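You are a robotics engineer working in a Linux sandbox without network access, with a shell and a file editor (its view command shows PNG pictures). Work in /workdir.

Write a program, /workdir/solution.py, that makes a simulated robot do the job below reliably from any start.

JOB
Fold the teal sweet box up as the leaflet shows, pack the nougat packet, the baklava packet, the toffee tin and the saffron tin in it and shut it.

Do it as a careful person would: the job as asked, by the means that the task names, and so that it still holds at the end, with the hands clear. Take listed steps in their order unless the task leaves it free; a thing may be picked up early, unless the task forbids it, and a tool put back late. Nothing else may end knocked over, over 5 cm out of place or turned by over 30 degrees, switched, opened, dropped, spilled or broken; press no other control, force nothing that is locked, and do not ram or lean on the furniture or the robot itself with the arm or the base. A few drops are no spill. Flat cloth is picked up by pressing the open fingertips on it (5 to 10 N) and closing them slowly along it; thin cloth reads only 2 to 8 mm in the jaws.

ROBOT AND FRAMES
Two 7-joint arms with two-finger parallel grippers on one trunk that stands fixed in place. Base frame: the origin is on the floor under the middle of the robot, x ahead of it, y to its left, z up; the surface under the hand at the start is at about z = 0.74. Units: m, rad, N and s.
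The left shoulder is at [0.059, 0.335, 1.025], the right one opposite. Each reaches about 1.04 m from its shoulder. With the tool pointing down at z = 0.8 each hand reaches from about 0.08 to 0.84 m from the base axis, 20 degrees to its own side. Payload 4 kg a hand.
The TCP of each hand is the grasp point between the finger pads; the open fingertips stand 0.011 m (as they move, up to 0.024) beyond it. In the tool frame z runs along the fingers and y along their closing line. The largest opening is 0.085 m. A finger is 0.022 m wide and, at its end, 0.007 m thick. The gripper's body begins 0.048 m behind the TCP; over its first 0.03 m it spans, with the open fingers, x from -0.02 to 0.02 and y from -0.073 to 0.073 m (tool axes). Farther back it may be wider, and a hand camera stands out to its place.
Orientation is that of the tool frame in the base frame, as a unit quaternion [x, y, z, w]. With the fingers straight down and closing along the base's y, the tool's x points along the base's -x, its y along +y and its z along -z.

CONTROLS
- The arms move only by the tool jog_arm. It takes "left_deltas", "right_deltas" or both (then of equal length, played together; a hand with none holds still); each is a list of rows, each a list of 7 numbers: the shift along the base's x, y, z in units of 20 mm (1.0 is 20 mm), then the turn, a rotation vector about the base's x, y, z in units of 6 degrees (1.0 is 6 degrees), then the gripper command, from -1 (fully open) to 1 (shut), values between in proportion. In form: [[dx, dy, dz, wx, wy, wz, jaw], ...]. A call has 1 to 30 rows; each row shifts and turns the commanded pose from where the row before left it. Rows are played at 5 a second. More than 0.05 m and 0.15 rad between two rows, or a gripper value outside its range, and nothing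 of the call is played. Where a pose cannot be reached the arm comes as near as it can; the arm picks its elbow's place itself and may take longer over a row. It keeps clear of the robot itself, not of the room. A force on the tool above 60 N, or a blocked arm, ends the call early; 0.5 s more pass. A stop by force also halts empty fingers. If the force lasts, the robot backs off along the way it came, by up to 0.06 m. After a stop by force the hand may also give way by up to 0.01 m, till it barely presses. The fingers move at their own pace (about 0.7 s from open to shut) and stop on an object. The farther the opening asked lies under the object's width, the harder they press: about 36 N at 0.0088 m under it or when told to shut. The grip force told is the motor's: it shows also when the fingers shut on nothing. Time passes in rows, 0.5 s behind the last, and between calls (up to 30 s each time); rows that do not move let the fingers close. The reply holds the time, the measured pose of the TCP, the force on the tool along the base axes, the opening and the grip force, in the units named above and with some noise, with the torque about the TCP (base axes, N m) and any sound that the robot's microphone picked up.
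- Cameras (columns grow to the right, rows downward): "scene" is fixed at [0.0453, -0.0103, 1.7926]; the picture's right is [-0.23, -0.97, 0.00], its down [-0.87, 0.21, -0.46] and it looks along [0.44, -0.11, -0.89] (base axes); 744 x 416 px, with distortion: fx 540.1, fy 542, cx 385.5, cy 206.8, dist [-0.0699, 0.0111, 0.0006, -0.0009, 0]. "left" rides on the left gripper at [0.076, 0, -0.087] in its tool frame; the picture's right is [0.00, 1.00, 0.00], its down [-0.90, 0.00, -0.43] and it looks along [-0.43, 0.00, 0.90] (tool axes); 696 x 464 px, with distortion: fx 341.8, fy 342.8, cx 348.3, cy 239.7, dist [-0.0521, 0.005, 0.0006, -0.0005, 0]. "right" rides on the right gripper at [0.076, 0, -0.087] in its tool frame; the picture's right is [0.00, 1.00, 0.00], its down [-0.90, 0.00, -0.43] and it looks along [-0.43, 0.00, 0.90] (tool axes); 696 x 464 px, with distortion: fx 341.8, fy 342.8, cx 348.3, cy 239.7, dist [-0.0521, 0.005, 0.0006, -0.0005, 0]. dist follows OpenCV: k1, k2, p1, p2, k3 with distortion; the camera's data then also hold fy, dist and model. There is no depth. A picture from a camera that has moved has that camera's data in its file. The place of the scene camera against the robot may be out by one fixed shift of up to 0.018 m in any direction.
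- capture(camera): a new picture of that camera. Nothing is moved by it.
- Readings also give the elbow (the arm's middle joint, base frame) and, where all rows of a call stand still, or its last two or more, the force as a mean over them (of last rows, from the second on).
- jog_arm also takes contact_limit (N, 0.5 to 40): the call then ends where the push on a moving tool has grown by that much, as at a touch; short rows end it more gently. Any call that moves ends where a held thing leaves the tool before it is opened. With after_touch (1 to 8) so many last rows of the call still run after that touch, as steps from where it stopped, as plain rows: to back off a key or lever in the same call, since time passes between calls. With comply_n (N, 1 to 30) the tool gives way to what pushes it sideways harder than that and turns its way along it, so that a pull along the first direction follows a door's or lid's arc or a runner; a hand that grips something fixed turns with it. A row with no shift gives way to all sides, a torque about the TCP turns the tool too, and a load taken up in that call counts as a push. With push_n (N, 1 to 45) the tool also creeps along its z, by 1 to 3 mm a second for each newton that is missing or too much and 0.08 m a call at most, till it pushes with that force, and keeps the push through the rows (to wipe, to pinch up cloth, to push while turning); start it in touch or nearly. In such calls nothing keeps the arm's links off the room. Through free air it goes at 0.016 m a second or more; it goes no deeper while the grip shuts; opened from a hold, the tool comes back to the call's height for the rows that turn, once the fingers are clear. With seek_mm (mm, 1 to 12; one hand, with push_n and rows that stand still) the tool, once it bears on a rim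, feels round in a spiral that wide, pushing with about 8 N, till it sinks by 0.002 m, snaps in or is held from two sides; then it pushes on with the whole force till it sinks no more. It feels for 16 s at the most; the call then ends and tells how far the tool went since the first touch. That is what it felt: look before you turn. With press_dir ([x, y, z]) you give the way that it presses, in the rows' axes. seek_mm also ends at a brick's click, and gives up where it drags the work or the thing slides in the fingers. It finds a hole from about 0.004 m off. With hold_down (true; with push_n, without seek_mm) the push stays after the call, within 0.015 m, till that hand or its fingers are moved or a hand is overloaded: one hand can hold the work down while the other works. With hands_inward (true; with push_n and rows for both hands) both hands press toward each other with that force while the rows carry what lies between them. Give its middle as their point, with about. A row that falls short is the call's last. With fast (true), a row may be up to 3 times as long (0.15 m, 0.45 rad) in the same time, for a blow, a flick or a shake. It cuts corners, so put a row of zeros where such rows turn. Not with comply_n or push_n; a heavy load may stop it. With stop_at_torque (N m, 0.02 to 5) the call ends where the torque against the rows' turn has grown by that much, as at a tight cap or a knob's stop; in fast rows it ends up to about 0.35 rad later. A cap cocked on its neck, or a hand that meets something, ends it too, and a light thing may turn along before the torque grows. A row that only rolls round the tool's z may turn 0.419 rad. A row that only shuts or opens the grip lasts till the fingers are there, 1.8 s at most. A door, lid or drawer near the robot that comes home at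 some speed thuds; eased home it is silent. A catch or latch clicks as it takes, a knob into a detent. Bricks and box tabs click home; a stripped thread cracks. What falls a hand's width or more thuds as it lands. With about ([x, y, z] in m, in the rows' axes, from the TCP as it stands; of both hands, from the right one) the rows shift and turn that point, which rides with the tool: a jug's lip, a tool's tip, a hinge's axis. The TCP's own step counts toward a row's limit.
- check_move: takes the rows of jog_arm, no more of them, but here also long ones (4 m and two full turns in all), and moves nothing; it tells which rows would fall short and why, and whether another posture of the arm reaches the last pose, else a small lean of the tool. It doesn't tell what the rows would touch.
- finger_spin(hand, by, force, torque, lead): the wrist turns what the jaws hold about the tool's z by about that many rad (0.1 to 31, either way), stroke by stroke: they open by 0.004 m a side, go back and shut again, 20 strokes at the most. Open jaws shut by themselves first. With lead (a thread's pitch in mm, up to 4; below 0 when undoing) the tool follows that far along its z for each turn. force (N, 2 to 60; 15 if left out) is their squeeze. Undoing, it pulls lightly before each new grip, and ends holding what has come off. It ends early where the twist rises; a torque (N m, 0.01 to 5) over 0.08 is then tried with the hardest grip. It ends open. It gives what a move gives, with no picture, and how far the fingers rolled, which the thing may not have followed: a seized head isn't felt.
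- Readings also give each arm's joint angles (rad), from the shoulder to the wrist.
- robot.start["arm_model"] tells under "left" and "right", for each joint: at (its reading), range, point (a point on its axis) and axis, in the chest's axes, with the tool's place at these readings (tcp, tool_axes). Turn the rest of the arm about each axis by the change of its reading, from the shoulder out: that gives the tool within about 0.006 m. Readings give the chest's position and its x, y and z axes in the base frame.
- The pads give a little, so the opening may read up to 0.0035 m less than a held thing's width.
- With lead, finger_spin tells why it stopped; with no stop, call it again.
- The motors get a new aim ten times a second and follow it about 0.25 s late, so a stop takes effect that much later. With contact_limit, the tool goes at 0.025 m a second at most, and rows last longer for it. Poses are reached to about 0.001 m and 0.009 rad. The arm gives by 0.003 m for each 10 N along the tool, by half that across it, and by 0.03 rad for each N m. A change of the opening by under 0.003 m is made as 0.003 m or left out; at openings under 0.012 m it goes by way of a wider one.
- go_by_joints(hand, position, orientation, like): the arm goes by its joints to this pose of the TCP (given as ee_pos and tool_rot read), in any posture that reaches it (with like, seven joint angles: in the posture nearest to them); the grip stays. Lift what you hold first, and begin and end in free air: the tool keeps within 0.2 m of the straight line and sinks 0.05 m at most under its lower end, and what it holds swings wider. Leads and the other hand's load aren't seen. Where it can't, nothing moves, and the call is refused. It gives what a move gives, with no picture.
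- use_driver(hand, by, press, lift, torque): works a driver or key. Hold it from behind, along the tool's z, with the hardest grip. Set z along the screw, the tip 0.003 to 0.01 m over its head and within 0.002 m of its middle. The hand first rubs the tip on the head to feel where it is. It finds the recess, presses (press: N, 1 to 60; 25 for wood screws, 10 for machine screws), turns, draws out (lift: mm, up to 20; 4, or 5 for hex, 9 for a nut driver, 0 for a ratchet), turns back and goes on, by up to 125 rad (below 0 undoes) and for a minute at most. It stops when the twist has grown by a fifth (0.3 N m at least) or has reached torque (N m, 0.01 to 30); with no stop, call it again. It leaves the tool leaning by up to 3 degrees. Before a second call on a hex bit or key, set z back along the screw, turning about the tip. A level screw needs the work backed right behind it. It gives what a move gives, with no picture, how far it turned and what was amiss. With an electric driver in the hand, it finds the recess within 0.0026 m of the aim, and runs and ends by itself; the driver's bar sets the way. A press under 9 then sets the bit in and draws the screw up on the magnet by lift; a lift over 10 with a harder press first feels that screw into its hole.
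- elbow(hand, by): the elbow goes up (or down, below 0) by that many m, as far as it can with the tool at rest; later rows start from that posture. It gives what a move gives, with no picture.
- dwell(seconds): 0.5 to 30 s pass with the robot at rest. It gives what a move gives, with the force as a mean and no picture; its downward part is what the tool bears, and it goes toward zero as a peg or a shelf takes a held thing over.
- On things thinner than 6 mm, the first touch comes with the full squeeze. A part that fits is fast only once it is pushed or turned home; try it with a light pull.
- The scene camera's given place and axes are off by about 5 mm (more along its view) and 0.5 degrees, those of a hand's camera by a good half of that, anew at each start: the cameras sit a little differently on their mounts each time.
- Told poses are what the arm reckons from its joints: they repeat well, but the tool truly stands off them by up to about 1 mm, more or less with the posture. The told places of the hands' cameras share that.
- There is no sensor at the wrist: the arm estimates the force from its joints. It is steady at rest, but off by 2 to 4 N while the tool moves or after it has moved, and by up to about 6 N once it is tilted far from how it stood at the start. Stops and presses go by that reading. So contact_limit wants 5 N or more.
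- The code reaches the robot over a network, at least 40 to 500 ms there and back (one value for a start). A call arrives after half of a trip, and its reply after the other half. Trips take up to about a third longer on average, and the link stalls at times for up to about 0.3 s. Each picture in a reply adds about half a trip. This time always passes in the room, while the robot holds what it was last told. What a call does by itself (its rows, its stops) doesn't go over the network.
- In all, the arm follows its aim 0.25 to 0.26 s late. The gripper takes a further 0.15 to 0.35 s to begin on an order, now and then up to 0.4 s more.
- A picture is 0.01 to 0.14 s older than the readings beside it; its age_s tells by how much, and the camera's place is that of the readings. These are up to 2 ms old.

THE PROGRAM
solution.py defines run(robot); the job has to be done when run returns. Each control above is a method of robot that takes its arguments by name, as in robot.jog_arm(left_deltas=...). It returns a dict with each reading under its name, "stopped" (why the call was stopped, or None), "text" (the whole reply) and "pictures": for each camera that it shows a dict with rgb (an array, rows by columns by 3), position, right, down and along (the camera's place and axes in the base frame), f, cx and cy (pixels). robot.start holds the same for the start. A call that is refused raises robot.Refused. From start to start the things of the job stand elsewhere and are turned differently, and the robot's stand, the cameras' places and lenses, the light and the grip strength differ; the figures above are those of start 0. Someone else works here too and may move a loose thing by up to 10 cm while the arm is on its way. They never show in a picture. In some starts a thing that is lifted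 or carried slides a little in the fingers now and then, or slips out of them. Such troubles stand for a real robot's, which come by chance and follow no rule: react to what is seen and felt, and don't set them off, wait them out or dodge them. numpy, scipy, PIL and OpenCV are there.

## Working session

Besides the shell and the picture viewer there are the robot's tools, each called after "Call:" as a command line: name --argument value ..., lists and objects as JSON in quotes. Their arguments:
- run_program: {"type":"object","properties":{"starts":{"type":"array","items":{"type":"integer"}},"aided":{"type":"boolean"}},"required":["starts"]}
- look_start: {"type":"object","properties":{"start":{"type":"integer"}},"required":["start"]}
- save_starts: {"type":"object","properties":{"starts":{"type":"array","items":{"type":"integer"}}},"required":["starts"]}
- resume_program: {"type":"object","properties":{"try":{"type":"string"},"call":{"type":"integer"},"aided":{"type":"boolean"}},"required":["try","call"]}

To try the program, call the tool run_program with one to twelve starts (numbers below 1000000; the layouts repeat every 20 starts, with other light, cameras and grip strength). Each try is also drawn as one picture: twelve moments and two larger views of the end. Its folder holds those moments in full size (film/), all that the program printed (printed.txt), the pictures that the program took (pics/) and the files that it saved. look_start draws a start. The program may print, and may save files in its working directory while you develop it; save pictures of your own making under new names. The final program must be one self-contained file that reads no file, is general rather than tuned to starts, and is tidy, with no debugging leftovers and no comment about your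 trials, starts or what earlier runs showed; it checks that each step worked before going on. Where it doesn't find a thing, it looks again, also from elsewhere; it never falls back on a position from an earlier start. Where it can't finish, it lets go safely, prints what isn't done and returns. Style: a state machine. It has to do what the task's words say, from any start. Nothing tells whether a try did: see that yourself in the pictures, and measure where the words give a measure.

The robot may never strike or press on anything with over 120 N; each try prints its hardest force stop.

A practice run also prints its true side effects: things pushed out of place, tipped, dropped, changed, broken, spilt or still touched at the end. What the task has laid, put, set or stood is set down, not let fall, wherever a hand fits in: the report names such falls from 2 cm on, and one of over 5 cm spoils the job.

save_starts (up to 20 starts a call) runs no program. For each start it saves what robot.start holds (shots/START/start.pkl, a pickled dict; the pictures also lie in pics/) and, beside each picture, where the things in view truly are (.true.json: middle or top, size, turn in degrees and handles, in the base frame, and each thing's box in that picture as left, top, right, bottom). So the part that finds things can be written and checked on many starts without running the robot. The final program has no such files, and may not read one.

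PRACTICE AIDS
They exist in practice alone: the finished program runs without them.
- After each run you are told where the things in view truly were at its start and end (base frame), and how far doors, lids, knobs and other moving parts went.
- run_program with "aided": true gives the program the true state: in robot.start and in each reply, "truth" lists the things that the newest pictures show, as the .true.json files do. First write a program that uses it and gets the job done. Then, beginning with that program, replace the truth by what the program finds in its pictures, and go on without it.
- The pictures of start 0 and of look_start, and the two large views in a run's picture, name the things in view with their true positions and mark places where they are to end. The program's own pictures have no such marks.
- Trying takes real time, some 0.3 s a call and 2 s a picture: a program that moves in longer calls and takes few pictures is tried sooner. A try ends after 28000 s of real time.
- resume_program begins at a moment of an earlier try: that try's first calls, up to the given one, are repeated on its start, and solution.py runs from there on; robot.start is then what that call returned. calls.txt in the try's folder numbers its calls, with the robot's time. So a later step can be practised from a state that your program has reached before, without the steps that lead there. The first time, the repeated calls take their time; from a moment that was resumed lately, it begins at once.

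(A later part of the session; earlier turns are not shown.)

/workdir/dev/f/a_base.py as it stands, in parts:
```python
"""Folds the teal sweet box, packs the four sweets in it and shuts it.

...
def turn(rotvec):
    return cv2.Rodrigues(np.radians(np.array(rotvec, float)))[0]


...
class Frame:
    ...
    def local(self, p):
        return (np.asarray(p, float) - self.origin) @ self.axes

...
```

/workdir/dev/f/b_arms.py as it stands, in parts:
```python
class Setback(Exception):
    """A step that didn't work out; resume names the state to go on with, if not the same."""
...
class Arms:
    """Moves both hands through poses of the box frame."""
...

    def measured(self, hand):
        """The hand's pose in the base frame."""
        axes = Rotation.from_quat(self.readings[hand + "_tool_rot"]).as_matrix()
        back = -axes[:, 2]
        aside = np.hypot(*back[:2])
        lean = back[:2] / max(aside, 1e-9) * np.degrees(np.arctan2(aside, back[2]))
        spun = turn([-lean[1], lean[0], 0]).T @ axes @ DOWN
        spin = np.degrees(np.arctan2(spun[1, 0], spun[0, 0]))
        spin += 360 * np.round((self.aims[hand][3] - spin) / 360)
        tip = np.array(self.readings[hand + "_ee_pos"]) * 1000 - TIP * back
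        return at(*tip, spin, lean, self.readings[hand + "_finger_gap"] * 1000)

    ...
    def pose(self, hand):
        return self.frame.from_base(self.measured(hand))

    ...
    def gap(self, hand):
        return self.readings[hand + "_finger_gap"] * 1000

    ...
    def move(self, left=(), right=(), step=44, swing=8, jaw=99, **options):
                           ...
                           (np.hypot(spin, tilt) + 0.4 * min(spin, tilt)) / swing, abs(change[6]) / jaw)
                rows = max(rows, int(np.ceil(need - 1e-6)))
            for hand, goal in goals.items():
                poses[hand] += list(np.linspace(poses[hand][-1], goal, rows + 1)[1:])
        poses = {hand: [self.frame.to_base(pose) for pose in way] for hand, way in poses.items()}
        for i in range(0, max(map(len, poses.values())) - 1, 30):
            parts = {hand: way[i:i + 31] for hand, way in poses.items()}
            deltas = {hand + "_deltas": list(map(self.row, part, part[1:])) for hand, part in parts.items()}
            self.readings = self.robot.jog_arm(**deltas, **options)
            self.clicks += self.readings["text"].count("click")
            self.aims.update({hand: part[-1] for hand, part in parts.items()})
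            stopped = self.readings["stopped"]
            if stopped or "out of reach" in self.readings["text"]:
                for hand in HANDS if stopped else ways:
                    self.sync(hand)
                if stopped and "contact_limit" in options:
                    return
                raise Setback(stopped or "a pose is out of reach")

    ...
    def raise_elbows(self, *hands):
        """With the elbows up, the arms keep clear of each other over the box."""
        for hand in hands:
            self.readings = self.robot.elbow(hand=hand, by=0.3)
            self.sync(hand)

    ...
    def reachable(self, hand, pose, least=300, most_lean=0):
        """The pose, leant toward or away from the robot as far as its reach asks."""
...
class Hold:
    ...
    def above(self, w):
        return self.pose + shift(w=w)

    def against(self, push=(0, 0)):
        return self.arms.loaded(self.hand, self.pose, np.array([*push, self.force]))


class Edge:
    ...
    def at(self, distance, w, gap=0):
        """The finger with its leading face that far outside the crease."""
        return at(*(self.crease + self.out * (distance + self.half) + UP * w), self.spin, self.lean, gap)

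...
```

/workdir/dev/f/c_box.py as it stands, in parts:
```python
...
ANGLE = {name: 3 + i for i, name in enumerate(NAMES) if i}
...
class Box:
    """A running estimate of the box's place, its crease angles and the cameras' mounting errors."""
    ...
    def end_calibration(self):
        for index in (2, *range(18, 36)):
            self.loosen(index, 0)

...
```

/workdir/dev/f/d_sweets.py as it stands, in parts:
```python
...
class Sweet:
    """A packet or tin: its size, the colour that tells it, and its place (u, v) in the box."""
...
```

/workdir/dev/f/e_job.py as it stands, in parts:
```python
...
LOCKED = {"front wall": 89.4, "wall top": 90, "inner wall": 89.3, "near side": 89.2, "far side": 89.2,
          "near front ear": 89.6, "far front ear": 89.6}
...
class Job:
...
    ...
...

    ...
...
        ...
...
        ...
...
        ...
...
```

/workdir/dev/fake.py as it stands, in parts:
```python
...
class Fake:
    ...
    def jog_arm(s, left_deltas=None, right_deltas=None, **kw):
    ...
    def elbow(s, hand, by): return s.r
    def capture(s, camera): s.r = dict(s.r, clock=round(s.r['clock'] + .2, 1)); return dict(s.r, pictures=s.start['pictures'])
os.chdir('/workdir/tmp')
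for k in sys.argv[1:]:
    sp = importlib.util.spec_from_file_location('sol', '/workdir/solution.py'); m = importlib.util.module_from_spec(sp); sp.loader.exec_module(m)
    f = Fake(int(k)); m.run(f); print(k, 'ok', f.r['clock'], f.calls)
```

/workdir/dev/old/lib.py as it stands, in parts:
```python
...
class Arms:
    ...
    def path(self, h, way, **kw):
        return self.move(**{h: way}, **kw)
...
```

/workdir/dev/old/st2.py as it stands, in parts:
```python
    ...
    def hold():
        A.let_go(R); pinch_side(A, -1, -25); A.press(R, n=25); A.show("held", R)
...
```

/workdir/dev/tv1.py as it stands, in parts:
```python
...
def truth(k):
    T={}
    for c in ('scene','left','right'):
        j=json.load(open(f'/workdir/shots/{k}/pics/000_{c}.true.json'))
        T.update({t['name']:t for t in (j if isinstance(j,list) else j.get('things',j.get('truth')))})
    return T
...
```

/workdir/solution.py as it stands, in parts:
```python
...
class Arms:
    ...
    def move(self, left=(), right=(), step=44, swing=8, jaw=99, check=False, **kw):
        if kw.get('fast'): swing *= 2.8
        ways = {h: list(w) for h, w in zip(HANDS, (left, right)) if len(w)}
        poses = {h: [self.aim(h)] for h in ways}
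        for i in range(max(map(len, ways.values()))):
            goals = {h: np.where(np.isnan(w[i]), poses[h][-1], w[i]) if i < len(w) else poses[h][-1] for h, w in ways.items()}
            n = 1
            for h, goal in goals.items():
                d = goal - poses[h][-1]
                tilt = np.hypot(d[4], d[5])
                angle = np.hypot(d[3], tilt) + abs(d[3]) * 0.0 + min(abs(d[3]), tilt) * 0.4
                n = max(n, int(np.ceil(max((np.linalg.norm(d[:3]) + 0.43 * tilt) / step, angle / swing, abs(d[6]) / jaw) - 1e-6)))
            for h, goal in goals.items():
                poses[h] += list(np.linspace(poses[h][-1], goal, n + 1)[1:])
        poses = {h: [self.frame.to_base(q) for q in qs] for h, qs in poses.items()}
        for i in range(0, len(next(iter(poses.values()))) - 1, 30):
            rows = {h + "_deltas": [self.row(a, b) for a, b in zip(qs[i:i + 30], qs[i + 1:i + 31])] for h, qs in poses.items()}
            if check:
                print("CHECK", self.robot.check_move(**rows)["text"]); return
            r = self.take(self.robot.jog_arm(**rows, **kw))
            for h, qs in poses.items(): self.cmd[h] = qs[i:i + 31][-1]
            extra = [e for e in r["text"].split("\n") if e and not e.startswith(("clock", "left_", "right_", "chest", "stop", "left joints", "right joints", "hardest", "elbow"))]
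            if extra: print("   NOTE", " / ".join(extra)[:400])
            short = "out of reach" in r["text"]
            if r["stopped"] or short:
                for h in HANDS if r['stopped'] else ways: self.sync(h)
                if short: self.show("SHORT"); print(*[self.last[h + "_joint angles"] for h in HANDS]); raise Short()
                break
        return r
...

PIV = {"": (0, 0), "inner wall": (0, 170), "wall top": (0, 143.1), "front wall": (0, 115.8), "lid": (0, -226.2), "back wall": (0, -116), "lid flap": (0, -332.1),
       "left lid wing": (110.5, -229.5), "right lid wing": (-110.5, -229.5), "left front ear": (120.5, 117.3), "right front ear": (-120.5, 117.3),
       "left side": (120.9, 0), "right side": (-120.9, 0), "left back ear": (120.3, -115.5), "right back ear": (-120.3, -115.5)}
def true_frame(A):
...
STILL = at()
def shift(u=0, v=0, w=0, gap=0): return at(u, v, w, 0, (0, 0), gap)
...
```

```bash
BACK_CREASE = np.array([-91.8, CARD / 2])   # v and w of the back wall's crease
LID_CREASE = np.array([-91.8, 49.4])        # and of the lid's, with the back wall upright
LID_LENGTH, WALL = 173, 47.9


class Job:
    """The state machine: each state does one step, checks it and returns the next state."""

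    STEPS = {
        "survey": "finding the box",
        "near_side": "folding the near side up",
        "far_side": "folding the far side up",
        "front_ears": "folding the front ears in",
        "inner_wall": "creasing the inner wall",
        "front_wall": "creasing the front wall",
        "roll_over": "rolling the front wall over the ears",
        "lock": "locking the inner wall",
        "back_ears": "folding the back ears in",
        "near_wing": "folding the near wing",
        "far_wing": "folding the far wing",
        "flap": "folding the lid's flap",
        "lift_lid": "lifting the lid off the mat",
        "back_wall": "raising the back wall",
        "pack": "packing the sweets",
        "shut": "shutting the lid",
    }

    def __init__(self, robot):
        self.robot, self.arms, self.box = robot, Arms(robot), Box()
        self.sweets = sweets()
        self.unpacked = list(self.sweets)
        self.balances = {}
        self.carried = None   # the hand that holds a sweet, and where it took it
        self.setbacks = dict.fromkeys(self.STEPS, 0)
        self.state = "survey"

    def run(self):
        while self.state:
            try:
                self.state = getattr(self, self.state)()
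            except (Setback, self.robot.Refused) as setback:
                print(f"Setback in {self.STEPS[self.state]}: {setback}")
                self.setbacks[self.state] += 1
                self.back_off()
                if self.setbacks[self.state] > (8 if self.state == "pack" else 4):
                    steps = list(self.STEPS)
                    print("Not done: " + ", ".join(self.STEPS[step] for step in steps[steps.index(self.state):]))
                    return
                self.state = getattr(setback, "resume", None) or self.state
        print("The box is folded, packed and shut.")

    # Looking and getting about

    def view(self, camera, reply):
        view = View(camera, reply["pictures"][camera], limbs(reply, camera))
        view.mount(self.box.state[MOUNT[camera]])
        view.balance = self.balances.get(camera, view.balance)
        return view

    def views(self, cameras=CAMERAS):
        return [self.view(camera, self.robot.capture(camera=camera)) for camera in cameras]

    def look(self, expected=None, cameras=CAMERAS):
        """Follows the box in new pictures, and returns them."""
        views = self.views(cameras)
        if not self.box.follow(views, expected or {}):
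            raise Setback("the box isn't seen well")
        self.arms.frame = self.box.frame
        return views

    def travel(self, **ways):
        """Lifts the hands clear of the box and takes them along these ways; the last pose of each is its goal."""
        arms, plans = self.arms, {}
        for hand, way in ways.items():
            here = at(*arms.pose(hand)[:4], arms.pose(hand)[4:6])
            height = max(self.box.height_along([here, *way]) + 28, 75)
            across = [at(*pose[:2], max(pose[2], height), pose[3], pose[4:6], pose[6]) for pose in way]
            plans[hand] = [here, at(w=max(here[2], height))] + across
        count = max(map(len, plans.values()))
        arms.move(**{hand: plan + [STILL] * (count - len(plan)) + [ways[hand][-1], STILL] for hand, plan in plans.items()})
        for hand in ways:
            arms.sync(hand)

    def approach(self, **ways):
        """Travels, and makes sure that the box is still where it was."""
        self.travel(**ways)
        before = self.box.state[:4].copy()
        views = self.look()
        if np.abs((self.box.state[:4] - before) * (1, 1, 0, 3)).max() > 12:
            raise Setback("the box has moved")
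        return views

    def back_off(self):
        """Puts back what is carried, lets go of the box and draws both hands clear of it."""
        arms = self.arms
        for _ in range(2):
            try:
                if self.carried:
                    (hand, pose), self.carried = self.carried, None
                    if arms.gap(hand) > arms.aim(hand)[6] + 1:
                        self.travel(**{hand: [arms.frame.from_base(pose) + shift(w=20)]})
                        self.set_down(hand, arms.frame.from_base(pose))
                ways = {}
                for hand in HANDS:
                    here = arms.pose(hand)
                    gap = min(here[6] + 18, 85) if here[6] > arms.aim(hand)[6] + 1.5 else KEEP
                    back = here[:3] - attitude(here)[:, 2] * max(0, min(90, 200 - here[2]))
                    ways[hand] = [at(*here[:3]), at(gap=gap), STILL, STILL, STILL, at(*back)]
                arms.move(**ways)
                self.look()
                return
            except (Setback, self.robot.Refused) as setback:
                print(f"While backing off: {setback}")

    def spot_sweets(self, views, sweets):
        for sweet in sweets:
            sweet.find(views, self.box.frame.point([0, -80, 0]), 620, self.box.state[2] - 2)

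    def clear_lane(self, views, v_range, lanes):
        """The first of these u at which no sweet lies in a finger's way over that range of v."""
        self.spot_sweets(views, self.sweets)
        rims = [self.box.frame.local(sweet.rim()) for sweet in self.sweets if sweet.place is not None]
        rims = np.vstack([np.full((1, 3), 1e3), *rims])
        along = np.maximum(np.maximum(v_range[0] - rims[:, 1], rims[:, 1] - v_range[1]), 0)
        return max(lanes, key=lambda u: min(np.hypot(rims[:, 0] - u, along).min(), 28))

    # Folding a panel that lies flat

    def stroke(self, edge, hold, steps):
        """Plays (pose, push) steps, with the holding hand bearing against the push."""
        self.arms.move(**{edge.hand: [pose for pose, _ in steps],
                          hold.hand: [hold.against(-0.55 * push * edge.out[:2]) for _, push in steps]})

    def land(self, edge, hold, gap):
        """Presses the box down and feels for the mat just outside the edge."""
        arms, outside = self.arms, edge.length + 6
        doubt = min(2 * np.sqrt(self.box.covariance[2, 2]), 5)
        arms.move(**{edge.hand: [edge.at(outside, 9 + doubt, gap), edge.at(outside, -4 - doubt, gap), STILL],
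                     hold.hand: [hold.above(0), hold.against()]})
        floor = arms.pose(edge.hand)[2] - edge.crease[2]
        if doubt and abs(floor) < 2 + 2 * doubt:
            self.box.take_height(self.box.state[2] + floor + 0.7)
            self.look()
            self.box.end_calibration()
            floor = arms.pose(edge.hand)[2] - edge.crease[2]
        if floor > 2:
            raise Setback("the finger didn't reach the mat")
        edge.crease[2] += floor

    def break_crease(self, edge, hold, push):
        """Lifts the edge by friction: the two fingertips take turns, so that one gets a grip low on it."""
        self.land(edge, hold, 24)
        steps = [(0, 0, 6, -4, 0), (0, push / 2, 6, -4, 0), (0, push, 5, -4, 0), (0, push, 0, -4, 3)]
        steps += [(0, push, 0, -4, 6)] * 2 + [(0, push, 0, 4, 6)] * 2
        steps += [(a, push * min(1, 1.45 - a / 40), 0, 4, 6) for a in (3, 6, 9, 12, 15, 18, 21, 25, 30, 35)]
        self.stroke(edge, hold, [(edge.rocked(edge.arc(a, force, down), twist, roll), force * cosd(a))
                                 for a, force, down, twist, roll in steps])
        if self.arms.give(edge.hand) @ edge.out < 2.5:
            raise Setback("the finger slipped off the edge")

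    def fold_panel(self, name, edge, hold, push, over, rest, via=()):
        """Folds a panel up and on along the (distance, w) points of over, and sees that it rests at about rest."""
        length, scale = edge.length, edge.length / 47
        if self.box[name] > 0.7 * rest:
            return
        self.approach(**{edge.hand: [*via, edge.at(length + 6, 30, 24)], hold.hand: [hold.above(20)]})
        self.break_crease(edge, hold, push)
        back = [edge.at(length + 5, 31 * scale, 24), edge.at(length + 9, 12), edge.at(length + 5, 2), edge.at(length - 3, 2)]
        up = [edge.at(38 * scale, 3)] + [edge.at(d * scale, w * scale) for d, w in ((35, 9), (30, 16), (20, 23), (3, 27))]
        self.arms.move(**{edge.hand: back + up + [edge.at(*point) for point in over],
                          hold.hand: [hold.against()] * 4 + [hold.against(-4 * edge.out[:2])]})
        self.look({name: rest})
        if self.box[name] < 0.7 * rest:
            raise Setback(f"the {name} didn't stay up")

    def fold_side(self, name, s, via=()):
        edge = Edge(self.arms, L, (s * 96.5, 18), (s, 0), 47, 180)
        over = [(-13, 26), (-24, 25), STILL_POINT, (-3, 45), (16, 85)]
        self.fold_panel(name, edge, Hold(self.arms, R, -40 * s, -12), 20 - 2 * s, over, 63, via)

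    def fold_wing(self, name, s, via):
        edge = Edge(self.arms, R, (s * 92, -258), (s, 0), 40, -180)
        over = [(-11, 22), (-22, 18), (-28, 10), (-31, 0), (-31, 0), (-20, 22), (-3, 38), (10, 80)]
        self.fold_panel(name, edge, Hold(self.arms, L, -50 * s, -228), 19.5 - 1.5 * s, over, 90, via)

    # The states

    def survey(self):
        arms, box, again = self.arms, self.box, self.setbacks["survey"]
        views = self.views() if again else [self.view(camera, self.robot.start) for camera in CAMERAS]
        box.search(views, 330, (0,))
        box.follow(views, {})
        arms.frame = box.frame
        arms.move(left=[arms.reachable(L, at(0, 130 + 40 * again, 250, 180, (0, 0), 0)), STILL],
                  right=[arms.reachable(R, at(0, -260 - 40 * again, 250, -180, (0, 0), 0)), STILL], swing=16, fast=True)
        for view in self.look():
            balance = box.grey_balance(view)
            if balance is not None:
                self.balances[view.name] = balance
        self.travel(left=[at(-100, 170, 170, 180, (0, 0), 0)], right=[Hold(arms, R, 40, -12).above(110) + shift(v=-60)])
        arms.raise_elbows(*HANDS)
        self.look()
        return "near_side"

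    def near_side(self):
        self.fold_side("near side", -1)
        return "far_side"

    def far_side(self):
        self.fold_side("far side", 1, [at(-100, 70, 85, 180, (0, 0), 0), at(0, 90, 95, 180, (0, 0), 0)])
        return "front_ears"

    def front_ears(self):
        arms = self.arms

        def finger(s, angle):
            off = np.interp(angle, (140, 172), (12, 7))
            u = 100 - 42 * sind(angle) + off * cosd(angle) + 14 * max(0, 1 - angle / 30)
            v = 88 + 42 * cosd(angle) + off * sind(angle)
            lean = (s * 12 * cosd(angle), 16 + 4 * sind(angle))
            return arms.reachable(L, at(s * u, v, 9 + 8 * sind(angle), 180 + 0.45 * s * angle, lean, 0))
        hold = Hold(arms, R, -40, -12)
        for s, name in ((1, "far front ear"), (-1, "near front ear")):
            if self.box[name] > 70:
                continue
            start = arms.reachable(L, finger(s, 0) + shift(u=8 * s))
            self.travel(left=[start + shift(w=45)], right=[hold.above(8)])
            arms.move(left=[start, *[finger(s, a) for a in (0, 20, 45, 70, 95, 120, 145, 160, 172)], STILL],
                      right=[hold.against()], step=30)
            arms.go(L, *[finger(s, a) for a in (140, 110, 80)], at(v=120, w=85, spin=180 + 20 * s))
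            self.look({name: 88})
            if self.box[name] < 70:
                raise Setback(f"the {name} didn't stay in")
        return "inner_wall"

    def front_lane(self, views):
        return self.clear_lane(views, (195, 235), (-10, 10, -30, 30, -48, 48))

    def leaning(self, u, lean_u, *points):
        """Poses of the left finger, back toward the front wall, from (v, w, lean_v) points."""
        return [self.arms.reachable(L, at(u, v, w, 180, (lean_u, lean), 0)) for v, w, lean in points]

    def inner_wall(self):
        arms, box = self.arms, self.box
        self.travel(left=[arms.reachable(L, at(0, 200, 130, 180, (0, 0), 0))])
        u = self.front_lane(self.look())
        edge, hold = Edge(arms, L, (u, 143), (0, 1), 50, 180, 6, 5), Hold(arms, R, u, 8)
        self.approach(left=[edge.at(56, 30)], right=[hold.above(20)])
        self.land(edge, hold, 0)
        steps = [(0, 0, 5), (0, 6, 5), (0, 12, 3)] + [(a, 12, 0) for a in (4, 8, 12, 16, 20, 27, 32, 40, 46)] + [(53, 9, 0), (60, 7, 0)]
        self.stroke(edge, hold, [(edge.arc(*step), step[1] * cosd(step[0])) for step in steps])
        if arms.give(L) @ edge.out < 2.5:
            raise Setback("the finger slipped off the edge")
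        arms.move(left=[edge.at(16, 43), *self.leaning(u, 0, (185, 44, 5), (206, 24, 18), (206, 7, 30))], right=[hold.against()])
        arms.go(L, *self.leaning(u, 0, (196, 6, 30), (192, 9, 30), (187, 15, 30), (179, 22, 30), (164, 28, 30),
                                 (146, 31, 30), (133, 29, 30), (124, 24, 30)), step=20)
        arms.go(L, *self.leaning(u, 0, (146, 33, 30), (172, 40, 30), (184, 56, 28), (178, 80, 27)))
        self.look({"wall top": 32, "inner wall": 32})
        if box["wall top"] + box["inner wall"] < 35:
            raise Setback("the inner wall didn't stay up")
        return "front_wall"

    def front_wall(self):
        arms = self.arms
        u = np.clip(arms.pose(R)[0], -30, 30)
        hold = Hold(arms, R, u, 8)

        def grip(wall, slope, along=20, gap=0):
            """The jaws on the inner wall, with the front wall at that angle."""
            v, w = (91.5, CARD / 2) + 48.2 * np.array([cosd(wall), sind(wall)]) + along * np.array([cosd(slope), sind(slope)])
            return arms.reachable(L, jaws(u, v, w, 180, (0, 90 - slope), gap))
        wall = max(self.box["front wall"], 0)
        slope = 63 + wall * 0.7
        self.travel(left=[grip(wall, slope, 76, 44)], right=[hold.above(8)])
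        arms.move(left=[grip(wall, slope, 22, 44)], right=[hold.against()])
        arms.go(L, grip(wall, slope, 20, 8), grip(wall, slope), STILL, STILL, jaw=14)
        self.check_pinch(L, "the inner wall")
        pull = [grip(*angles) for angles in ((12, 68), (24, 75), (36, 82), (50, 88), (62, 92), (74, 95)) if angles[0] > wall]
        arms.go(L, *pull, STILL, grip(52, 92), grip(32, 88), grip(32, 88, gap=26), STILL, STILL, grip(32, 88, 70, 26))
        self.look({"front wall": 33, "wall top": self.box["wall top"] * 0.85, "inner wall": self.box["inner wall"] * 0.85})
        if self.box["front wall"] < 20:
            raise Setback("the front wall didn't stay up")
        return "roll_over"

    def check_pinch(self, hand, what):
        if not 1.5 < self.arms.gap(hand) < 6:
            raise Setback(f"the fingers missed {what}")

    def side_grip(self, s, v):
        """The right hand's pose on a side wall that stands upright."""
        pose = at(s * 96.5, v, 18, -270, (0, -20), 0)
        while self.arms.stretch(R, pose) > 712 and pose[5] > -40:
            pose[5] -= 1
        return pose

    def roll_over(self):
        """The left finger rolls the front wall over the ears, while the right hand stands each side upright in turn."""
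        arms = self.arms

        def pinch(s, pose, press):
            arms.go(R, pose + shift(16 * s, -20, 65, 44), pose + shift(u=16 * s, gap=44))
            arms.go(R, pose + shift(u=2 * s, gap=9), pose, STILL, STILL, arms.loaded(R, pose, press * UP), jaw=12)
            self.check_pinch(R, "the side wall")

        def release(pose):
            arms.go(R, pose, pose + shift(gap=22), STILL, STILL, pose + shift(0, -15, 65, 22))
        near, far = self.side_grip(-1, -20), self.side_grip(1, -55)
        self.travel(left=self.leaning(35, 4, (180, 75, 25)), right=[near + shift(-16, -20, 65, 44)])
        arms.raise_elbows(*HANDS)
        self.look()
        arms.go(L, *self.leaning(35, 4, (168, 34, 33), (166, 32, 33)))
        pinch(-1, near, 10)
        arms.go(L, *self.leaning(35, 4, (146, 30, 35), (135, 38, 35), (121, 47, 35), (105, 55, 34), (88, 62, 31)), step=18)
        arms.go(L, *self.leaning(35, 4, (70, 64, 25), (58, 62, 20), (53, 59, 18)), step=14)
        release(near)
        pinch(1, far, 0)
        arms.go(L, *self.leaning(35, 4, (51, 50, 18), (49, 40, 18)), step=8)
        release(far)
        self.box.state[[ANGLE[name] for name in LOCKED]] = [90, 65, 40, 87, 87, 95, 95]
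        self.look()
        return "lock"

    def lock(self):
        """The left jaws bite the doubled wall together, and the right finger presses its tabs into their slots."""
        arms, clicks = self.arms, self.arms.clicks
        lean_u = arms.reachable(L, at(55, 75, 15, 180, (12, 0)))[4]

        def bite(inner, outer, w, lean=0):
            return jaws(55, (inner + outer) / 2, w + 11 * abs(sind(lean_u)), 180, (lean_u, lean), outer - inner)

        def finger(v, w, lean=(-10, -20)):
            return arms.reachable(R, at(-54, v, w, -270, lean, 0))
        hold, top = Hold(arms, R, -38, 5, force=20), finger(88, 59, (-20, -18))
        try:
            arms.move(left=[at(lean=(max(lean_u, 4), 22))],
                      right=[at(0, -70, 100, gap=0), finger(10, 85), finger(46, 62), finger(47, 38)])
            arms.go(L, at(35, 50, 52), at(50, 72, 80, 180, (lean_u, 8)), bite(44, 99, 75), STILL, STILL, bite(44, 99, 54), bite(44, 98, 40))
            arms.move(left=[bite(44, 97, 36), bite(47, 95, 28), bite(52, 94, 22)], right=[finger(48, 30), finger(50, 22), finger(54, 15)])
            arms.move(left=[STILL, bite(56, 94, 17, -2), bite(61, 94, 13, -5), bite(66, 94, 9, -7)],
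                      right=[finger(35, 16), hold.above(8), hold.above(0), hold.against()])
            for _ in range(4):
                arms.go(L, bite(86, 86, 10, -7), STILL, STILL)
                arms.go(L, bite(86, 86, 11, 4), bite(86, 86, 12, 15), STILL, swing=6)
                arms.go(L, bite(88, 88, 11), STILL)
                if arms.gap(L) < 11:
                    break
            arms.go(R, hold.above(0), hold.above(60), top + shift(w=14), top)
            for force in (30, 42, 42):
                arms.move(left=[STILL, at(gap=13), STILL, STILL, STILL], right=[arms.loaded(R, top - shift(w=5), force * UP)])
                if arms.clicks > clicks:
                    break
                arms.go(L, at(gap=0), STILL, STILL, STILL)
            arms.go(L, at(gap=26), STILL, STILL)
            arms.move(left=[STILL, at(w=85)], right=[top, top + shift(w=30)])
        except Setback as setback:
            if arms.clicks == clicks:
                raise Setback(str(setback), "roll_over")
            self.back_off()
        if arms.clicks == clicks:
            raise Setback("the tabs didn't click", "roll_over")
        self.box.firm.update(LOCKED)
        self.look()
        return "back_ears"

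    def back_ears(self):
        arms = self.arms

        def finger(s, angle, off=15, w=24):
            u, v = 96.5 - 40 * sind(angle) + off * cosd(angle), -88 - 40 * cosd(angle) - off * sind(angle)
            return arms.reachable(R, at(s * u, v, w, -180, (0, -10), 0))
        hold = Hold(arms, L, 0, 42, 22)
        if arms.aim(R)[3] < -200:
            arms.go(R, at(w=100), at(-110, -60, 110, lean=(0, 0), gap=0), at(-130, -140, 110))
            arms.go(R, at(spin=-180), swing=23)
        for s, name in ((-1, "near back ear"), (1, "far back ear")):
            if self.box[name] > 75:
                continue
            self.approach(left=[hold.above(20)], right=[finger(s, 0, 24, 75)])
            arms.move(left=[hold.above(0), hold.against()], right=[STILL, finger(s, 0, 24)])
            arms.go(R, *[finger(s, a) for a in (0, 30, 60, 90, 120)], finger(s, 150, 13), finger(s, 172, 8), STILL, step=24)
            arms.go(R, finger(s, 140), finger(s, 100), finger(s, 75, 18), finger(s, 75, 18, 75))
            self.look({name: 90})
            if self.box[name] < 75:
                raise Setback(f"the {name} didn't stay in")
        return "near_wing"

    def near_wing(self):
        self.fold_wing("near wing", -1, [at(60, -260, 100, -180, (0, 0), 0), at(-150, -300, 100, -180, (0, 0), 0)])
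        return "far_wing"

    def far_wing(self):
        self.fold_wing("far wing", 1, [at(-110, -310, 85, -180, (0, 0), 0), at(0, -330, 90, -180, (0, 0), 0)])
        return "flap"

    def flap(self):
        """The flap is folded only square: it must spring back, to bear on the front wall and hold the lid shut."""
        arms = self.arms
        self.travel(right=[arms.reachable(R, at(60, -340, 130, -200, (0, 0), 0))])
        u = self.clear_lane(self.look(), (-385, -352), (0, 20, -20, 38, -38))
        edge = Edge(arms, R, (u, -312.7), (0, -1), 39.3, -270)
        over = [(-5, 25), (-5, 25), (15, 28), (28, 40), (20, 75)]
        self.fold_panel("flap", edge, Hold(arms, L, u, -205, 20), 20, over, 47)
        return "lift_lid"

    def lift_lid(self):
        """Lifts the lid by its near wing, far enough for the back wall's crease to keep it off the mat."""
        arms = self.arms

        def wing(angle, pull=0, gap=0, height=16):
            v, w = BACK_CREASE + (165 + pull) * np.array([-cosd(angle), sind(angle)]) + height * np.array([sind(angle), cosd(angle)])
            return arms.reachable(R, jaws(-91.5, v, w, -270, (0, 0.8 * angle - 20), gap))
        hold, start = Hold(arms, L, 0, 42, 22), max(self.box["back wall"], 0)
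        self.travel(left=[hold.above(60)], right=[wing(start, gap=30, height=75)])
        arms.raise_elbows(L)
        self.approach(left=[hold.above(20)])
        arms.move(left=[hold.above(0), hold.against()], jaw=20,
                  right=[STILL, wing(start, gap=30), wing(start, gap=8), wing(start), STILL, STILL])
        self.check_pinch(R, "the wing")
        arc = ((4, 1), (10, 3), (18, 4), (26, 4), (34, 3), (45, 2), (56, 1))
        arms.go(R, *[wing(angle, pull) for angle, pull in arc if angle > start], step=36)
        arms.go(R, wing(44), wing(32), wing(20), wing(20, gap=24), STILL, STILL, wing(20, gap=24, height=62))
        self.look({"back wall": 15})
        if self.box["back wall"] + self.box["lid"] < 8:
            raise Setback("the lid sank back on the mat")
        return "back_wall"

    def behind_lid(self, angle, along, lean):
        """The right finger on the outside of the lid: to 90 the back wall turns with it, then the lid alone."""
        crease, along = (BACK_CREASE, along + WALL) if angle <= 90 else (LID_CREASE, along)
        touch = crease + along * np.array([-cosd(angle), sind(angle)]) - CARD / 2 * np.array([sind(angle), cosd(angle)])
        return self.arms.reachable(R, at(0, *(touch - 11 * np.array([cosd(lean), sind(lean)])), -270, (0, -lean), 0))

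    def under_lid(self, angle):
        """The right finger as a wedge under the lid's end."""
        end = BACK_CREASE + (WALL + LID_LENGTH + 1.5) * np.array([-cosd(angle), sind(angle)])
        tip = end + 25 * np.array([sind(30), -cosd(30)]) - 11 * np.array([cosd(30), sind(30)])
        return self.arms.reachable(R, at(0, *tip, -270, (0, -30), 0))

    def back_wall(self):
        arms, box = self.arms, self.box
        hold, angle = Hold(arms, L, 0, 42, 22), max(box["back wall"] + box["lid"] - 3, 10)
        start = self.under_lid(angle) + shift(v=-30)
        self.travel(left=[hold.above(8)], right=[start + shift(0, -30, 60)])
        rise = [self.under_lid(a) for a in (14, 23, 34, 46, 60) if a > angle]
        rise += [self.behind_lid(75, 148, 28), self.behind_lid(90, 148, 22)]
        arms.move(left=[hold.against()], right=[start, *rise, self.behind_lid(98, 148, 22), STILL])
        arms.go(R, *rise[::-1][:4], self.under_lid(34), self.under_lid(34) + shift(0, -50, 40))
        self.look({"back wall": 30.5, "lid": 0})
        if box["back wall"] < 24:
            raise Setback("the back wall didn't stay up", "lift_lid")
        return "pack"

    def seek(self, sweet):
        """Finds the sweet beside the box, from ever new places; tells whether it did."""
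        arms = self.arms
        if sweet.find(self.look(), self.box.frame.point([0, -80, 0]), 620, self.box.state[2] - 2):
            return True
        for u, v in ((-40, 0), (-150, 60), (90, 40)):
            self.travel(left=[arms.reachable(L, at(u, 330 + v, 250, 190, (0, 0), 0))],
                        right=[arms.reachable(R, at(u, -440 - v, 250, -190, (0, 0), 0))])
            if sweet.find(self.look(), self.box.frame.point([0, -80, 0]), 620, self.box.state[2] - 2):
                return True
        return False

    def grasp_pose(self, hand, sweet):
        """The pose with the jaws just round the sweet, their camera turned away from the box if it can be."""
        arms, side = self.arms, SIGN[hand]
        u, v, _ = arms.frame.local([*sweet.place[:2], 0])
        if not sweet.round:
            spin = (sweet.place[2] - arms.frame.yaw - side * 230 + 90) % 180 - 90 + side * 230
        else:
            spin = side * (270 if arms.stretch(hand, at(u, v, 0, 0, (0, 0))) > 300 else 180)
        return arms.reachable(hand, jaws(u, v, 2.5, spin, (0, 0), sweet.size[1]), most_lean=15)

    def set_down(self, hand, pose):
        arms = self.arms
        arms.go(hand, pose + shift(w=12), STILL)
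        arms.go(hand, pose - shift(w=3), contact_limit=7)
        arms.go(hand, at(gap=pose[6] + 11), STILL, STILL, STILL)
        self.carried = None
        arms.go(hand, at(w=110))

    def pick_up(self, hand, sweet):
        arms, width = self.arms, sweet.size[1]
        opening = shift(gap=min(28, 85 - width))
        for _ in range(3):
            grasp = self.grasp_pose(hand, sweet)
            self.travel(**{hand: [grasp + opening + shift(w=100)]})
            for height in (100, 45):
                arms.go(hand, grasp + opening + shift(w=height), STILL)
                before = sweet.place
                if not sweet.find(self.views([hand]), before, 130, self.box.state[2] - 2):
                    raise Setback(f"the {sweet.name} isn't where it was seen")
                turned = abs((sweet.place[2] - before[2] + 90) % 180 - 90)
                if np.linalg.norm(sweet.place[:2] - before[:2]) > 12 or turned > 15:
                    break
                finer = self.grasp_pose(hand, sweet)
                finer[3] += 180 * np.round((grasp[3] - finer[3]) / 180)
                grasp = finer
            else:
                grasp -= shift(gap=3.5)
                arms.go(hand, grasp + opening + shift(w=25), grasp + opening, STILL, grasp + shift(gap=11), grasp, STILL, STILL)
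                self.carried = hand, arms.frame.to_base(grasp)
                arms.go(hand, at(w=30), STILL)
                if not self.holds(hand):
                    raise Setback(f"the fingers didn't get the {sweet.name}")
                return grasp
        raise Setback(f"the {sweet.name} keeps moving")

    def holds(self, hand):
        return self.arms.readings[hand + "_gripper_force"] > 2

    def packed(self, sweet, views):
        """Whether the views show the sweet lying in the tray."""
        frame = self.box.frame
        return (sweet.find(views, frame.origin, 90, frame.origin[2] + CARD)
                and np.all(np.abs(frame.local(sweet.rim())[:, :2]) < (97, 92)))

    def pack(self):
        arms, sweet = self.arms, self.unpacked[0]
        self.travel(left=[arms.reachable(L, at(0, 230, 150, 270, (0, 0), 0))]) if abs(arms.pose(L)[1]) < 200 else None
        if not self.seek(sweet):
            raise Setback(f"the {sweet.name} isn't seen")
        if not self.packed(sweet, self.views(["scene"])):
            hand = L if arms.frame.local([*sweet.place[:2], 0])[1] > -80 else R
            grasp = self.pick_up(hand, sweet)
            spin = SIGN[hand] * 270
            lean = turn([0, 0, spin - grasp[3]])[:2, :2] @ grasp[4:6]
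            place = jaws(*sweet.slot, CARD + 5, spin, lean, grasp[6])
            self.travel(**{hand: [place + shift(w=62)]})
            if not self.holds(hand):
                raise Setback(f"the {sweet.name} slipped out")
            before = self.box.state[:2].copy()
            self.look(cameras=("scene", hand))
            if np.linalg.norm(self.box.state[:2] - before) > 12:
                self.travel(**{hand: [place + shift(w=62)]})
            self.set_down(hand, place)
            if not self.packed(sweet, self.views([hand, "scene"])):
                raise Setback(f"the {sweet.name} isn't seen in the box")
        self.unpacked.remove(sweet)
        return "pack" if self.unpacked else "shut"

    def on_flap(self, lid, flap):
        """The left finger on the outside of the flap, at those angles of the lid and the flap."""
        way = np.array([sind(lid + flap), cosd(lid + flap)])
        v, w = LID_CREASE + LID_LENGTH * np.array([sind(lid), cosd(lid)]) + 22 * way + CARD / 2 * np.array([-way[1], way[0]])
        return self.arms.reachable(L, at(0, v + 11 * cosd(15), w - 11 * sind(15), 270, (0, 15), 0))

    def shut(self):
        arms, box = self.arms, self.box
        angle = box["back wall"] + box["lid"]
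        stop = arms.reachable(L, at(0, 105, 14, 270, (0, 28), 0))
        brace = arms.reachable(R, at(0, -93.3 - 11 * cosd(15), 43 - 11 * sind(15), -270, (0, -15), 0))
        way = [self.under_lid(a) for a in (34, 46, 60) if a > angle - 5]
        way += [self.behind_lid(a, 140, lean) for a, lean in ((75, 28), (90, 22), (110, 20), (130, 22), (145, 25), (158, 25))]
        self.approach(left=[stop + shift(0, 35, 70)], right=[way[0] + shift(0, -54, 60)])
        arms.move(left=[stop + shift(v=10), stop], right=[way[0] + shift(v=-14)])
        arms.go(R, *way, STILL)

        # The left finger takes the lid over by its flap, and the right one goes to back the wall.
        rest = np.clip(box["flap"], 45, 60)
        arms.go(L, stop + shift(v=14), stop + shift(0, 50, 60), at(v=150, w=130),
                self.on_flap(68, rest) + shift(w=22), STILL, self.on_flap(68, rest + 9), STILL)
        arms.go(R, way[-1] + shift(0, -14, 20), brace + shift(0, -20, 55), brace + shift(v=-10), STILL, brace, STILL)
        tuck = ((70, 68, 3), (72, 82, 4.5), (73, 92, 5.5), (73.5, 106, 6), (76.5, 106, 6), (79.5, 103, 6))
        arms.move(left=[pose for lid, flap, push in tuck for pose in (arms.loaded(L, self.on_flap(lid, flap), (0, push, 0)), STILL)],
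                  right=[pose for _, _, push in tuck for pose in (arms.loaded(R, brace, (0, -push, 0)), STILL)])
        arms.move(left=[self.on_flap(80, 92), self.on_flap(80, 92) + shift(v=14), STILL], right=[brace], step=10)

        def on_lid(lid):
            v, w = LID_CREASE + 160 * np.array([sind(lid), cosd(lid)]) + (11 * cosd(15) - 21, 1.5 + 11 * sind(15))
            return arms.reachable(L, at(0, v, w, 270, (0, 15), 0))
        arms.go(L, at(v=115, w=112), on_lid(80) + shift(v=21, w=25), on_lid(80) + shift(w=6), STILL)
        arms.go(L, on_lid(84), on_lid(87), on_lid(90), on_lid(92), contact_limit=12)
        arms.move(left=[at(w=75), at(0, 170, 190)], right=[brace + shift(v=-15), at(0, -220, 190)])
        self.robot.dwell(seconds=2)
        self.look({"back wall": 89, "lid": 92, "flap": 88})
        if box["back wall"] < 82 or box["back wall"] + box["lid"] < 177:
            raise Setback("the lid didn't stay shut")
        return None


def run(robot):
    Job(robot).run()
E
sed -i 's/(-24, 25), STILL_POINT, /(-24, 25), (-24, 25), /' e_job.py
python3 - <<'E'
s=open('d_sweets.py').read()
s=s.replace('''    def cue(self''','''    def rim(self):
        """Points of its outline in the base frame, where it was last seen."""
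        return Frame(*self.place[:2], 0, self.place[2]).point(np.pad(self.points, ((0, 0), (0, 1))))

    def cue(self''')
open('d_sweets.py','w').write(s)
E
```

```text
(no output)
```

```bash
cd /workdir/dev; cat > f/h.py <<'E'

# ===== dev harness
import pickle, time, sys
_log = open('log.txt', 'w'); _looks = open('looks.pkl', 'wb')
def print(*a): _log.write(' '.join(str(x) for x in a) + '\n'); _log.flush()
I = lambda a, n=0: ",".join(f"{x:.{n}f}" for x in np.round(a, n) + 0.0)
TN = {n: "teal sweet box " + n.replace("far", "left").replace("near", "right").replace("wing", "lid wing").replace("flap", "lid flap") for n in ANGLE}
SH = {n: "".join(w[0] for w in n.split()).replace("f", "F", n.startswith("far")) if n != "flap" else "fl" for n in ANGLE}
PIV = {"": (0, 0), "inner wall": (0, 170), "wall top": (0, 143.1), "front wall": (0, 115.8), "lid": (0, -226.2), "back wall": (0, -116), "lid flap": (0, -332.1),
       "left lid wing": (110.5, -229.5), "right lid wing": (-110.5, -229.5), "left front ear": (120.5, 117.3), "right front ear": (-120.5, 117.3),
       "left side": (120.9, 0), "right side": (-120.9, 0), "left back ear": (120.3, -115.5), "right back ear": (-120.3, -115.5)}
class Spy:
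    def __init__(s, robot):
        s.r, s.start, s.Refused, s.truth, s.shown, s.fresh, s.n = robot, robot.start, robot.Refused, {}, {}, {}, 0
        s.note(robot.start)
    def note(s, r):
        s.clock = r["clock"]
        for t in r.get("truth") or []: s.truth[t["name"]] = t; s.fresh[t["name"]] = r["clock"]
        extra = [e for e in r["text"].split("\n") if e and not e.startswith(("clock", "left_", "right_", "chest", "stop", "left joints", "right joints", "hardest", "elbow", "picture", "truth"))]
        if extra and s.n: print("   NOTE", " / ".join(extra)[:300])
        if r.get("stopped"): print("   STOP", r["stopped"][:110])
    def __getattr__(s, name):
        def call(**kw):
            r = getattr(s.r, name)(**kw); s.n += 1; s.note(r)
            if name == "capture":
                pickle.dump(("capture", s.n, kw["camera"], {k: v for k, v in r.items() if k not in ("pictures", "text")}), _looks); _looks.flush()
            return r
        return call
    def frame(s):
        a, b = [], []
        for k, uv in PIV.items():
            t = s.truth.get(("teal sweet box " + k).strip())
            if t and s.fresh[t["name"]] > s.clock - 1.5 and abs(t["centre"][2] - 0.7455) < 0.0012: a.append(uv); b.append(np.array(t["centre"][:2]) * 1000)
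        t = s.truth.get("teal sweet box")
        if not t: return None
        if len(a) < 3: return np.array([t["centre"][0] * 1000, t["centre"][1] * 1000, 743.6, t["yaw"] % 360 - 180])
        a, b = np.array(a), np.array(b); ac, bc = a - a.mean(0), b - b.mean(0)
        th = np.degrees(np.arctan2((ac[:, 0] * bc[:, 1] - ac[:, 1] * bc[:, 0]).sum(), (ac * bc).sum()))
        return np.array([*(b.mean(0) - turn([0, 0, th])[:2, :2] @ a.mean(0)), 743.6, th])
    def angles(s):
        now = {SH[n]: round(s.truth[t]["now"]) for n, t in TN.items() if t in s.truth}
        out = " ".join(f"{k}={v}" for k, v in now.items() if abs(v - s.shown.get(k, 0)) > 1)
        s.shown.update({k: v for k, v in now.items() if abs(v - s.shown.get(k, 0)) > 1})
        return out
_move = Arms.move
def move(self, left=(), right=(), **kw):
    try: _move(self, left, right, **kw)
    finally:
        s = self.robot; r = self.readings; f = sys._getframe(1)
        if f.f_code.co_name == "go": f = f.f_back
        print(f" {s.n} t{r['clock']:.0f} {f.f_code.co_name[:9]}", *[f"{h[0]} {I(self.pose(h)[:3])} d{I(self.give(h))} F{I(np.array(r[h + '_ft_force']) @ self.frame.axes)}" + (f" g{self.gap(h):.1f}/{r[h + '_gripper_force']:.0f}" if self.gap(h) > 0.5 else "") for h, w in zip(HANDS, (left, right)) if len(w)], s.angles())
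Arms.move = move
_follow = Box.follow
def follow(self, views, expected):
    s = JOB.robot; t0 = time.process_time()
    pickle.dump(("follow", s.n, [v.name for v in views], self.state.copy(), self.covariance.copy(), dict(self.firm), expected, s.frame(), {n: s.truth[t]["now"] for n, t in TN.items() if t in s.truth}), _looks); _looks.flush()
    ok = _follow(self, views, expected); tf = s.frame()
    off = "" if tf is None else " ".join(f"{SH[n]}:{self[n]:.0f}/{s.truth[t]['now']:.0f}" for n, t in TN.items() if t in s.truth and (n in expected or abs(self[n] - s.truth[t]["now"]) > 7))
    print(f"  LOOK {s.n} ok={ok} q{self.quality} cpu{time.process_time() - t0:.2f}", "at " + I(self.state[:4]), "" if tf is None else "err " + I(self.state[:4] - tf, 1), off if tf is not None else " ".join(f"{SH[n]}:{self[n]:.0f}" for n in expected))
    return ok
Box.follow = follow
_find = Sweet.find
def find(self, views, middle, half, floor):
    s = JOB.robot
    pickle.dump(("find", s.n, [v.name for v in views], self.name, np.array(middle), half, floor, JOB.box.state.copy(), dict(JOB.balances), s.truth.get(self.name)), _looks); _looks.flush()
    ok = _find(self, views, middle, half, floor); t = s.truth.get(self.name)
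    def err(p):
        if not t: return I(p)
        e = p - [*(np.array(t["centre"][:2]) * 1000), t["yaw"]]; e[2] = 0 if self.round else (e[2] + 90) % 180 - 90; return "e" + I(e)
    print(f"  FIND {s.n} {self.name[:3]} {ok}", *[f"{err(p)} f{f:.2f} m{m:.2f}" for (p, f), (m, _) in zip(self.debug, self.dbg)], "" if not t else f"true {I(JOB.box.frame.local(np.array(t['centre']) * 1000))} y{t['yaw']} t{t.get('tilt')}")
    return ok
Sweet.find = find
def traced(name):
    f = getattr(Job, name)
    def g(self):
        print(f"== {name} call {self.robot.n} t{self.robot.clock:.0f}")
        return NEXT.get(name, lambda j, n: n)(self, f(self))
    setattr(Job, name, g)
for _n in Job.STEPS: traced(_n)
NEXT = {}
def begin(job): pass
def run(robot):
    global JOB
    JOB = Job(Spy(robot)); begin(JOB)
    try: JOB.run()
    except Exception:
        import traceback; print(traceback.format_exc())
E
cat > mkf.sh <<'E'
#!/bin/bash
cd /workdir/dev/f; cat a_base.py b_arms.py c_box.py d_sweets.py e_job.py "$@" > /workdir/solution.py
E
chmod +x mkf.sh; ./mkf.sh h.py
cat > fake2.py <<'E'
"""Dry run with stubbed vision and contact: checks row limits and Python errors."""
import sys, os, importlib.util, numpy as np
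src=open('/workdir/dev/fake.py').read(); exec(src[:src.index("os.chdir")])
os.chdir('/workdir/tmp')
for k in sys.argv[1:]:
    sp = importlib.util.spec_from_file_location('sol', '/workdir/solution.py'); m = importlib.util.module_from_spec(sp); sp.loader.exec_module(m)
    f = Fake(int(k)); T={t['name']:t for t in f.start['truth']}
    def follow(self, views, expected):
        t=T['teal sweet box']; self.state[:4]=t['centre'][0]*1000,t['centre'][1]*1000,744,t['yaw']%360-180
        for n,a in expected.items(): self[n]=a
        return True
    m.Box.follow=follow; m.Box.search=lambda *a:None; m.Job.views=lambda s,c=m.CAMERAS:[f.capture(x) for x in c][:0]
    give=m.Arms.give; m.Arms.give=lambda s,h: (lambda p:np.array([np.sign(p[0])*9*(abs(p[0])>100),9*np.sign(p[1]),0]))(s.pose(h))
    m.Job.check_pinch=lambda *a:None; m.Job.holds=lambda *a:True; m.Job.packed=lambda s,sw,v: abs(s.arms.pose('left')[1])<60 or abs(s.arms.pose('right')[1])<60 and sw.name[0] in 'bs' and getattr(sw,'n',0)>=3
    def find(s,*a): t=T[s.name]; s.place=np.array([t['centre'][0]*1000,t['centre'][1]*1000,t['yaw']]); s.n=getattr(s,'n',0)+1; return True
    m.Sweet.find=find
    land=m.Job.land
    def land2(s,*a):
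        s.box.end_calibration(); land(s,*a); a[0].crease[2]+=4
    m.Job.land=land2
    mv=m.Arms.move
    def mv2(s,*a,**k):
        mv(s,*a,**k); s.clicks+=abs(s.gap('left')-13)<0.1
    m.Arms.move=mv2
    m.run(f); print(k, 'ok', f.r['clock'], f.calls)
    if os.path.exists('log.txt'): print(''.join(l for l in open('log.txt') if not l.startswith(' ') or 'File' in l or 'Error' in l or '-v' in os.environ.get('V','')))
E
python3 fake2.py 4
```

```text
4 ok 309.2 123
== survey call 0 t0
== near_side call 4 t8
== far_side call 8 t21
== front_ears call 12 t36
== inner_wall call 18 t56
== front_wall call 25 t74
== roll_over call 29 t83
== lock call 42 t104
== back_ears call 53 t123
== near_wing call 63 t146
== far_wing call 67 t162
== flap call 71 t177
== lift_lid call 76 t194
== back_wall call 82 t208
== pack call 85 t218
== pack call 96 t240
== pack call 107 t260
== pack call 118 t282
== shut call 118 t282
The box is folded, packed and shut.
```

```bash
cd /workdir/dev; python3 - <<'E'
s=open('f/e_job.py').read()
def rep(a,b,n=1):
    global s
    assert s.count(a)>=1,(a,s.count(a))
    s=s.replace(a,b) if n==0 else s.replace(a,b,n)
rep('''        self.carried = None   #''','''        self.folding = {}     # the crease angles that the step in hand should leave
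        self.carried = None   #''')
rep('''            except (Setback, self.robot.Refused) as setback:
                print(f"Setback''','''            except Setback as setback:
                print(f"Setback''')
rep('''except (Setback, self.robot.Refused) as setback''','''except Setback as setback''')
rep('''getattr(setback, "resume", None) or''','''setback.resume or''')
rep('''                arms.move(**ways)
                self.look()''','''                arms.move(**ways)
                self.look(self.folding)''')
rep('''    def travel(self''','''    def check_fold(self, least, resume=None):
        """Sees that the creases in hand have stayed bent, together by least degrees or more."""
        self.look(self.folding)
        names, self.folding = list(self.folding), {}
        if sum(self.box[name] for name in names) < least:
            raise Setback(f"the {names[0]} didn't stay folded", resume)

    def travel(self''')
rep('''        self.break_crease(edge, hold, push)
''','''        self.folding = {name: rest}
        self.break_crease(edge, hold, push)
''')
rep('''        self.look({name: rest})
        if self.box[name] < 0.7 * rest:
            raise Setback(f"the {name} didn't stay up")
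''','''        self.check_fold(0.7 * rest)
''')
rep('''            arms.move(left=[start, *[finger''','''            self.folding = {name: 88}
            arms.move(left=[start, *[finger''')
rep('''            self.look({name: 88})
            if self.box[name] < 70:
                raise Setback(f"the {name} didn't stay in")
''','''            self.check_fold(70)
''')
rep('''        self.land(edge, hold, 0)
''','''        self.folding = {"inner wall": 32, "wall top": 32}
        self.land(edge, hold, 0)
''')
rep('''        self.look({"wall top": 32, "inner wall": 32})
        if box["wall top"] + box["inner wall"] < 35:
            raise Setback("the inner wall didn't stay up")
''','''        self.check_fold(35)
''')
rep('''        arms, box = self.arms, self.box
        self.travel(left=[arms.reachable(L, at(0, 200''','''        arms = self.arms
        if self.box["wall top"] + self.box["inner wall"] > 45:
            return "front_wall"
        self.travel(left=[arms.reachable(L, at(0, 200''')
rep('''        pull = [grip''','''        self.folding = {"front wall": 33}
        pull = [grip''')
rep('''        self.look({"front wall": 33, "wall top": self.box["wall top"] * 0.85, "inner wall": self.box["inner wall"] * 0.85})
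        if self.box["front wall"] < 20:
            raise Setback("the front wall didn't stay up")
''','''        self.check_fold(20)
''')
rep('''        self.box.state[[ANGLE[name] for name in LOCKED]] = [90, 65, 40, 87, 87, 95, 95]
        self.look()
''','''        self.folding = {name: self.box[name] for name in LOCKED}
        self.look(dict(LOCKED, **{"wall top": 65, "inner wall": 40}))
''')
rep('''        self.box.firm.update(LOCKED)
        self.look()
''','''        self.box.firm, self.folding = LOCKED, {}
''')
rep('''            arms.move(left=[hold.above(0), hold.against()], right=[STILL, finger(s, 0, 24)])''','''            self.folding = {name: 90}
            arms.move(left=[hold.above(0), hold.against()], right=[STILL, finger(s, 0, 24)])''')
rep('''            self.look({name: 90})
            if self.box[name] < 75:
                raise Setback(f"the {name} didn't stay in")
''','''            self.check_fold(75)
''')
rep('''        arc = ((4, 1)''','''        self.folding = {"back wall": 15, "lid": 0}
        arc = ((4, 1)''')
rep('''        self.look({"back wall": 15})
        if self.box["back wall"] + self.box["lid"] < 8:
            raise Setback("the lid sank back on the mat")
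''','''        self.check_fold(8)
''')
rep('''        arms.move(left=[hold.against()], right=[start, *rise''','''        self.folding = {"back wall": 30.5, "lid": 0}
        arms.move(left=[hold.against()], right=[start, *rise''')
rep('''        self.look({"back wall": 30.5, "lid": 0})
        if box["back wall"] < 24:
            raise Setback("the back wall didn't stay up", "lift_lid")
''','''        self.check_fold(24, "lift_lid")
''')
rep('''        arms.move(left=[stop + shift(v=10), stop]''','''        self.folding = {"lid": 92, "back wall": 89, "flap": 88}
        arms.move(left=[stop + shift(v=10), stop]''')
rep('''        self.look({"back wall": 89, "lid": 92, "flap": 88})
        if box["back wall"] < 82''','''        self.look(self.folding)
        if box["back wall"] < 82''')
rep("on_lid(90), on_lid(92), contact","on_lid(89), on_lid(91), contact")
rep('''        self.travel(left=[arms.reachable(L, at(0, 230, 150, 270, (0, 0), 0))]) if abs(arms.pose(L)[1]) < 200 else None
''','''        away = {L: at(0, 230, 150, 270, (0, 0), 0), R: at(0, -370, 200, -270, (0, 0), 0)}
        in_the_way = {hand: [arms.reachable(hand, away[hand])] for hand in HANDS if abs(arms.pose(hand)[1]) < 150}
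        if in_the_way:
            self.travel(**in_the_way)
''')
open('f/e_job.py','w').write(s)
s=open('f/b_arms.py').read()
rep('''            self.readings = self.robot.jog_arm(**deltas, **options)
''','''            self.call(self.robot.jog_arm, **deltas, **options)
''')
rep('''            self.clicks += self.readings["text"].count("click")
''','')
rep('''self.readings = self.robot.elbow(hand=hand, by=0.3)''','''self.call(self.robot.elbow, hand=hand, by=0.3)''')
rep('''    def measured(self''','''    def call(self, control, **arguments):
        try:
            self.readings = control(**arguments)
        except self.robot.Refused as refusal:
            raise Setback(f"the robot refused: {refusal}")
        self.clicks += self.readings["text"].count("click")

    def measured(self''')
open('f/b_arms.py','w').write(s)
E
./mkf.sh h.py; python3 fake2.py 5 | tail -8
```

```text
== back_wall call 82 t208
== pack call 85 t218
== pack call 96 t240
== pack call 107 t260
== pack call 118 t284
== shut call 129 t306
The box is folded, packed and shut.
```

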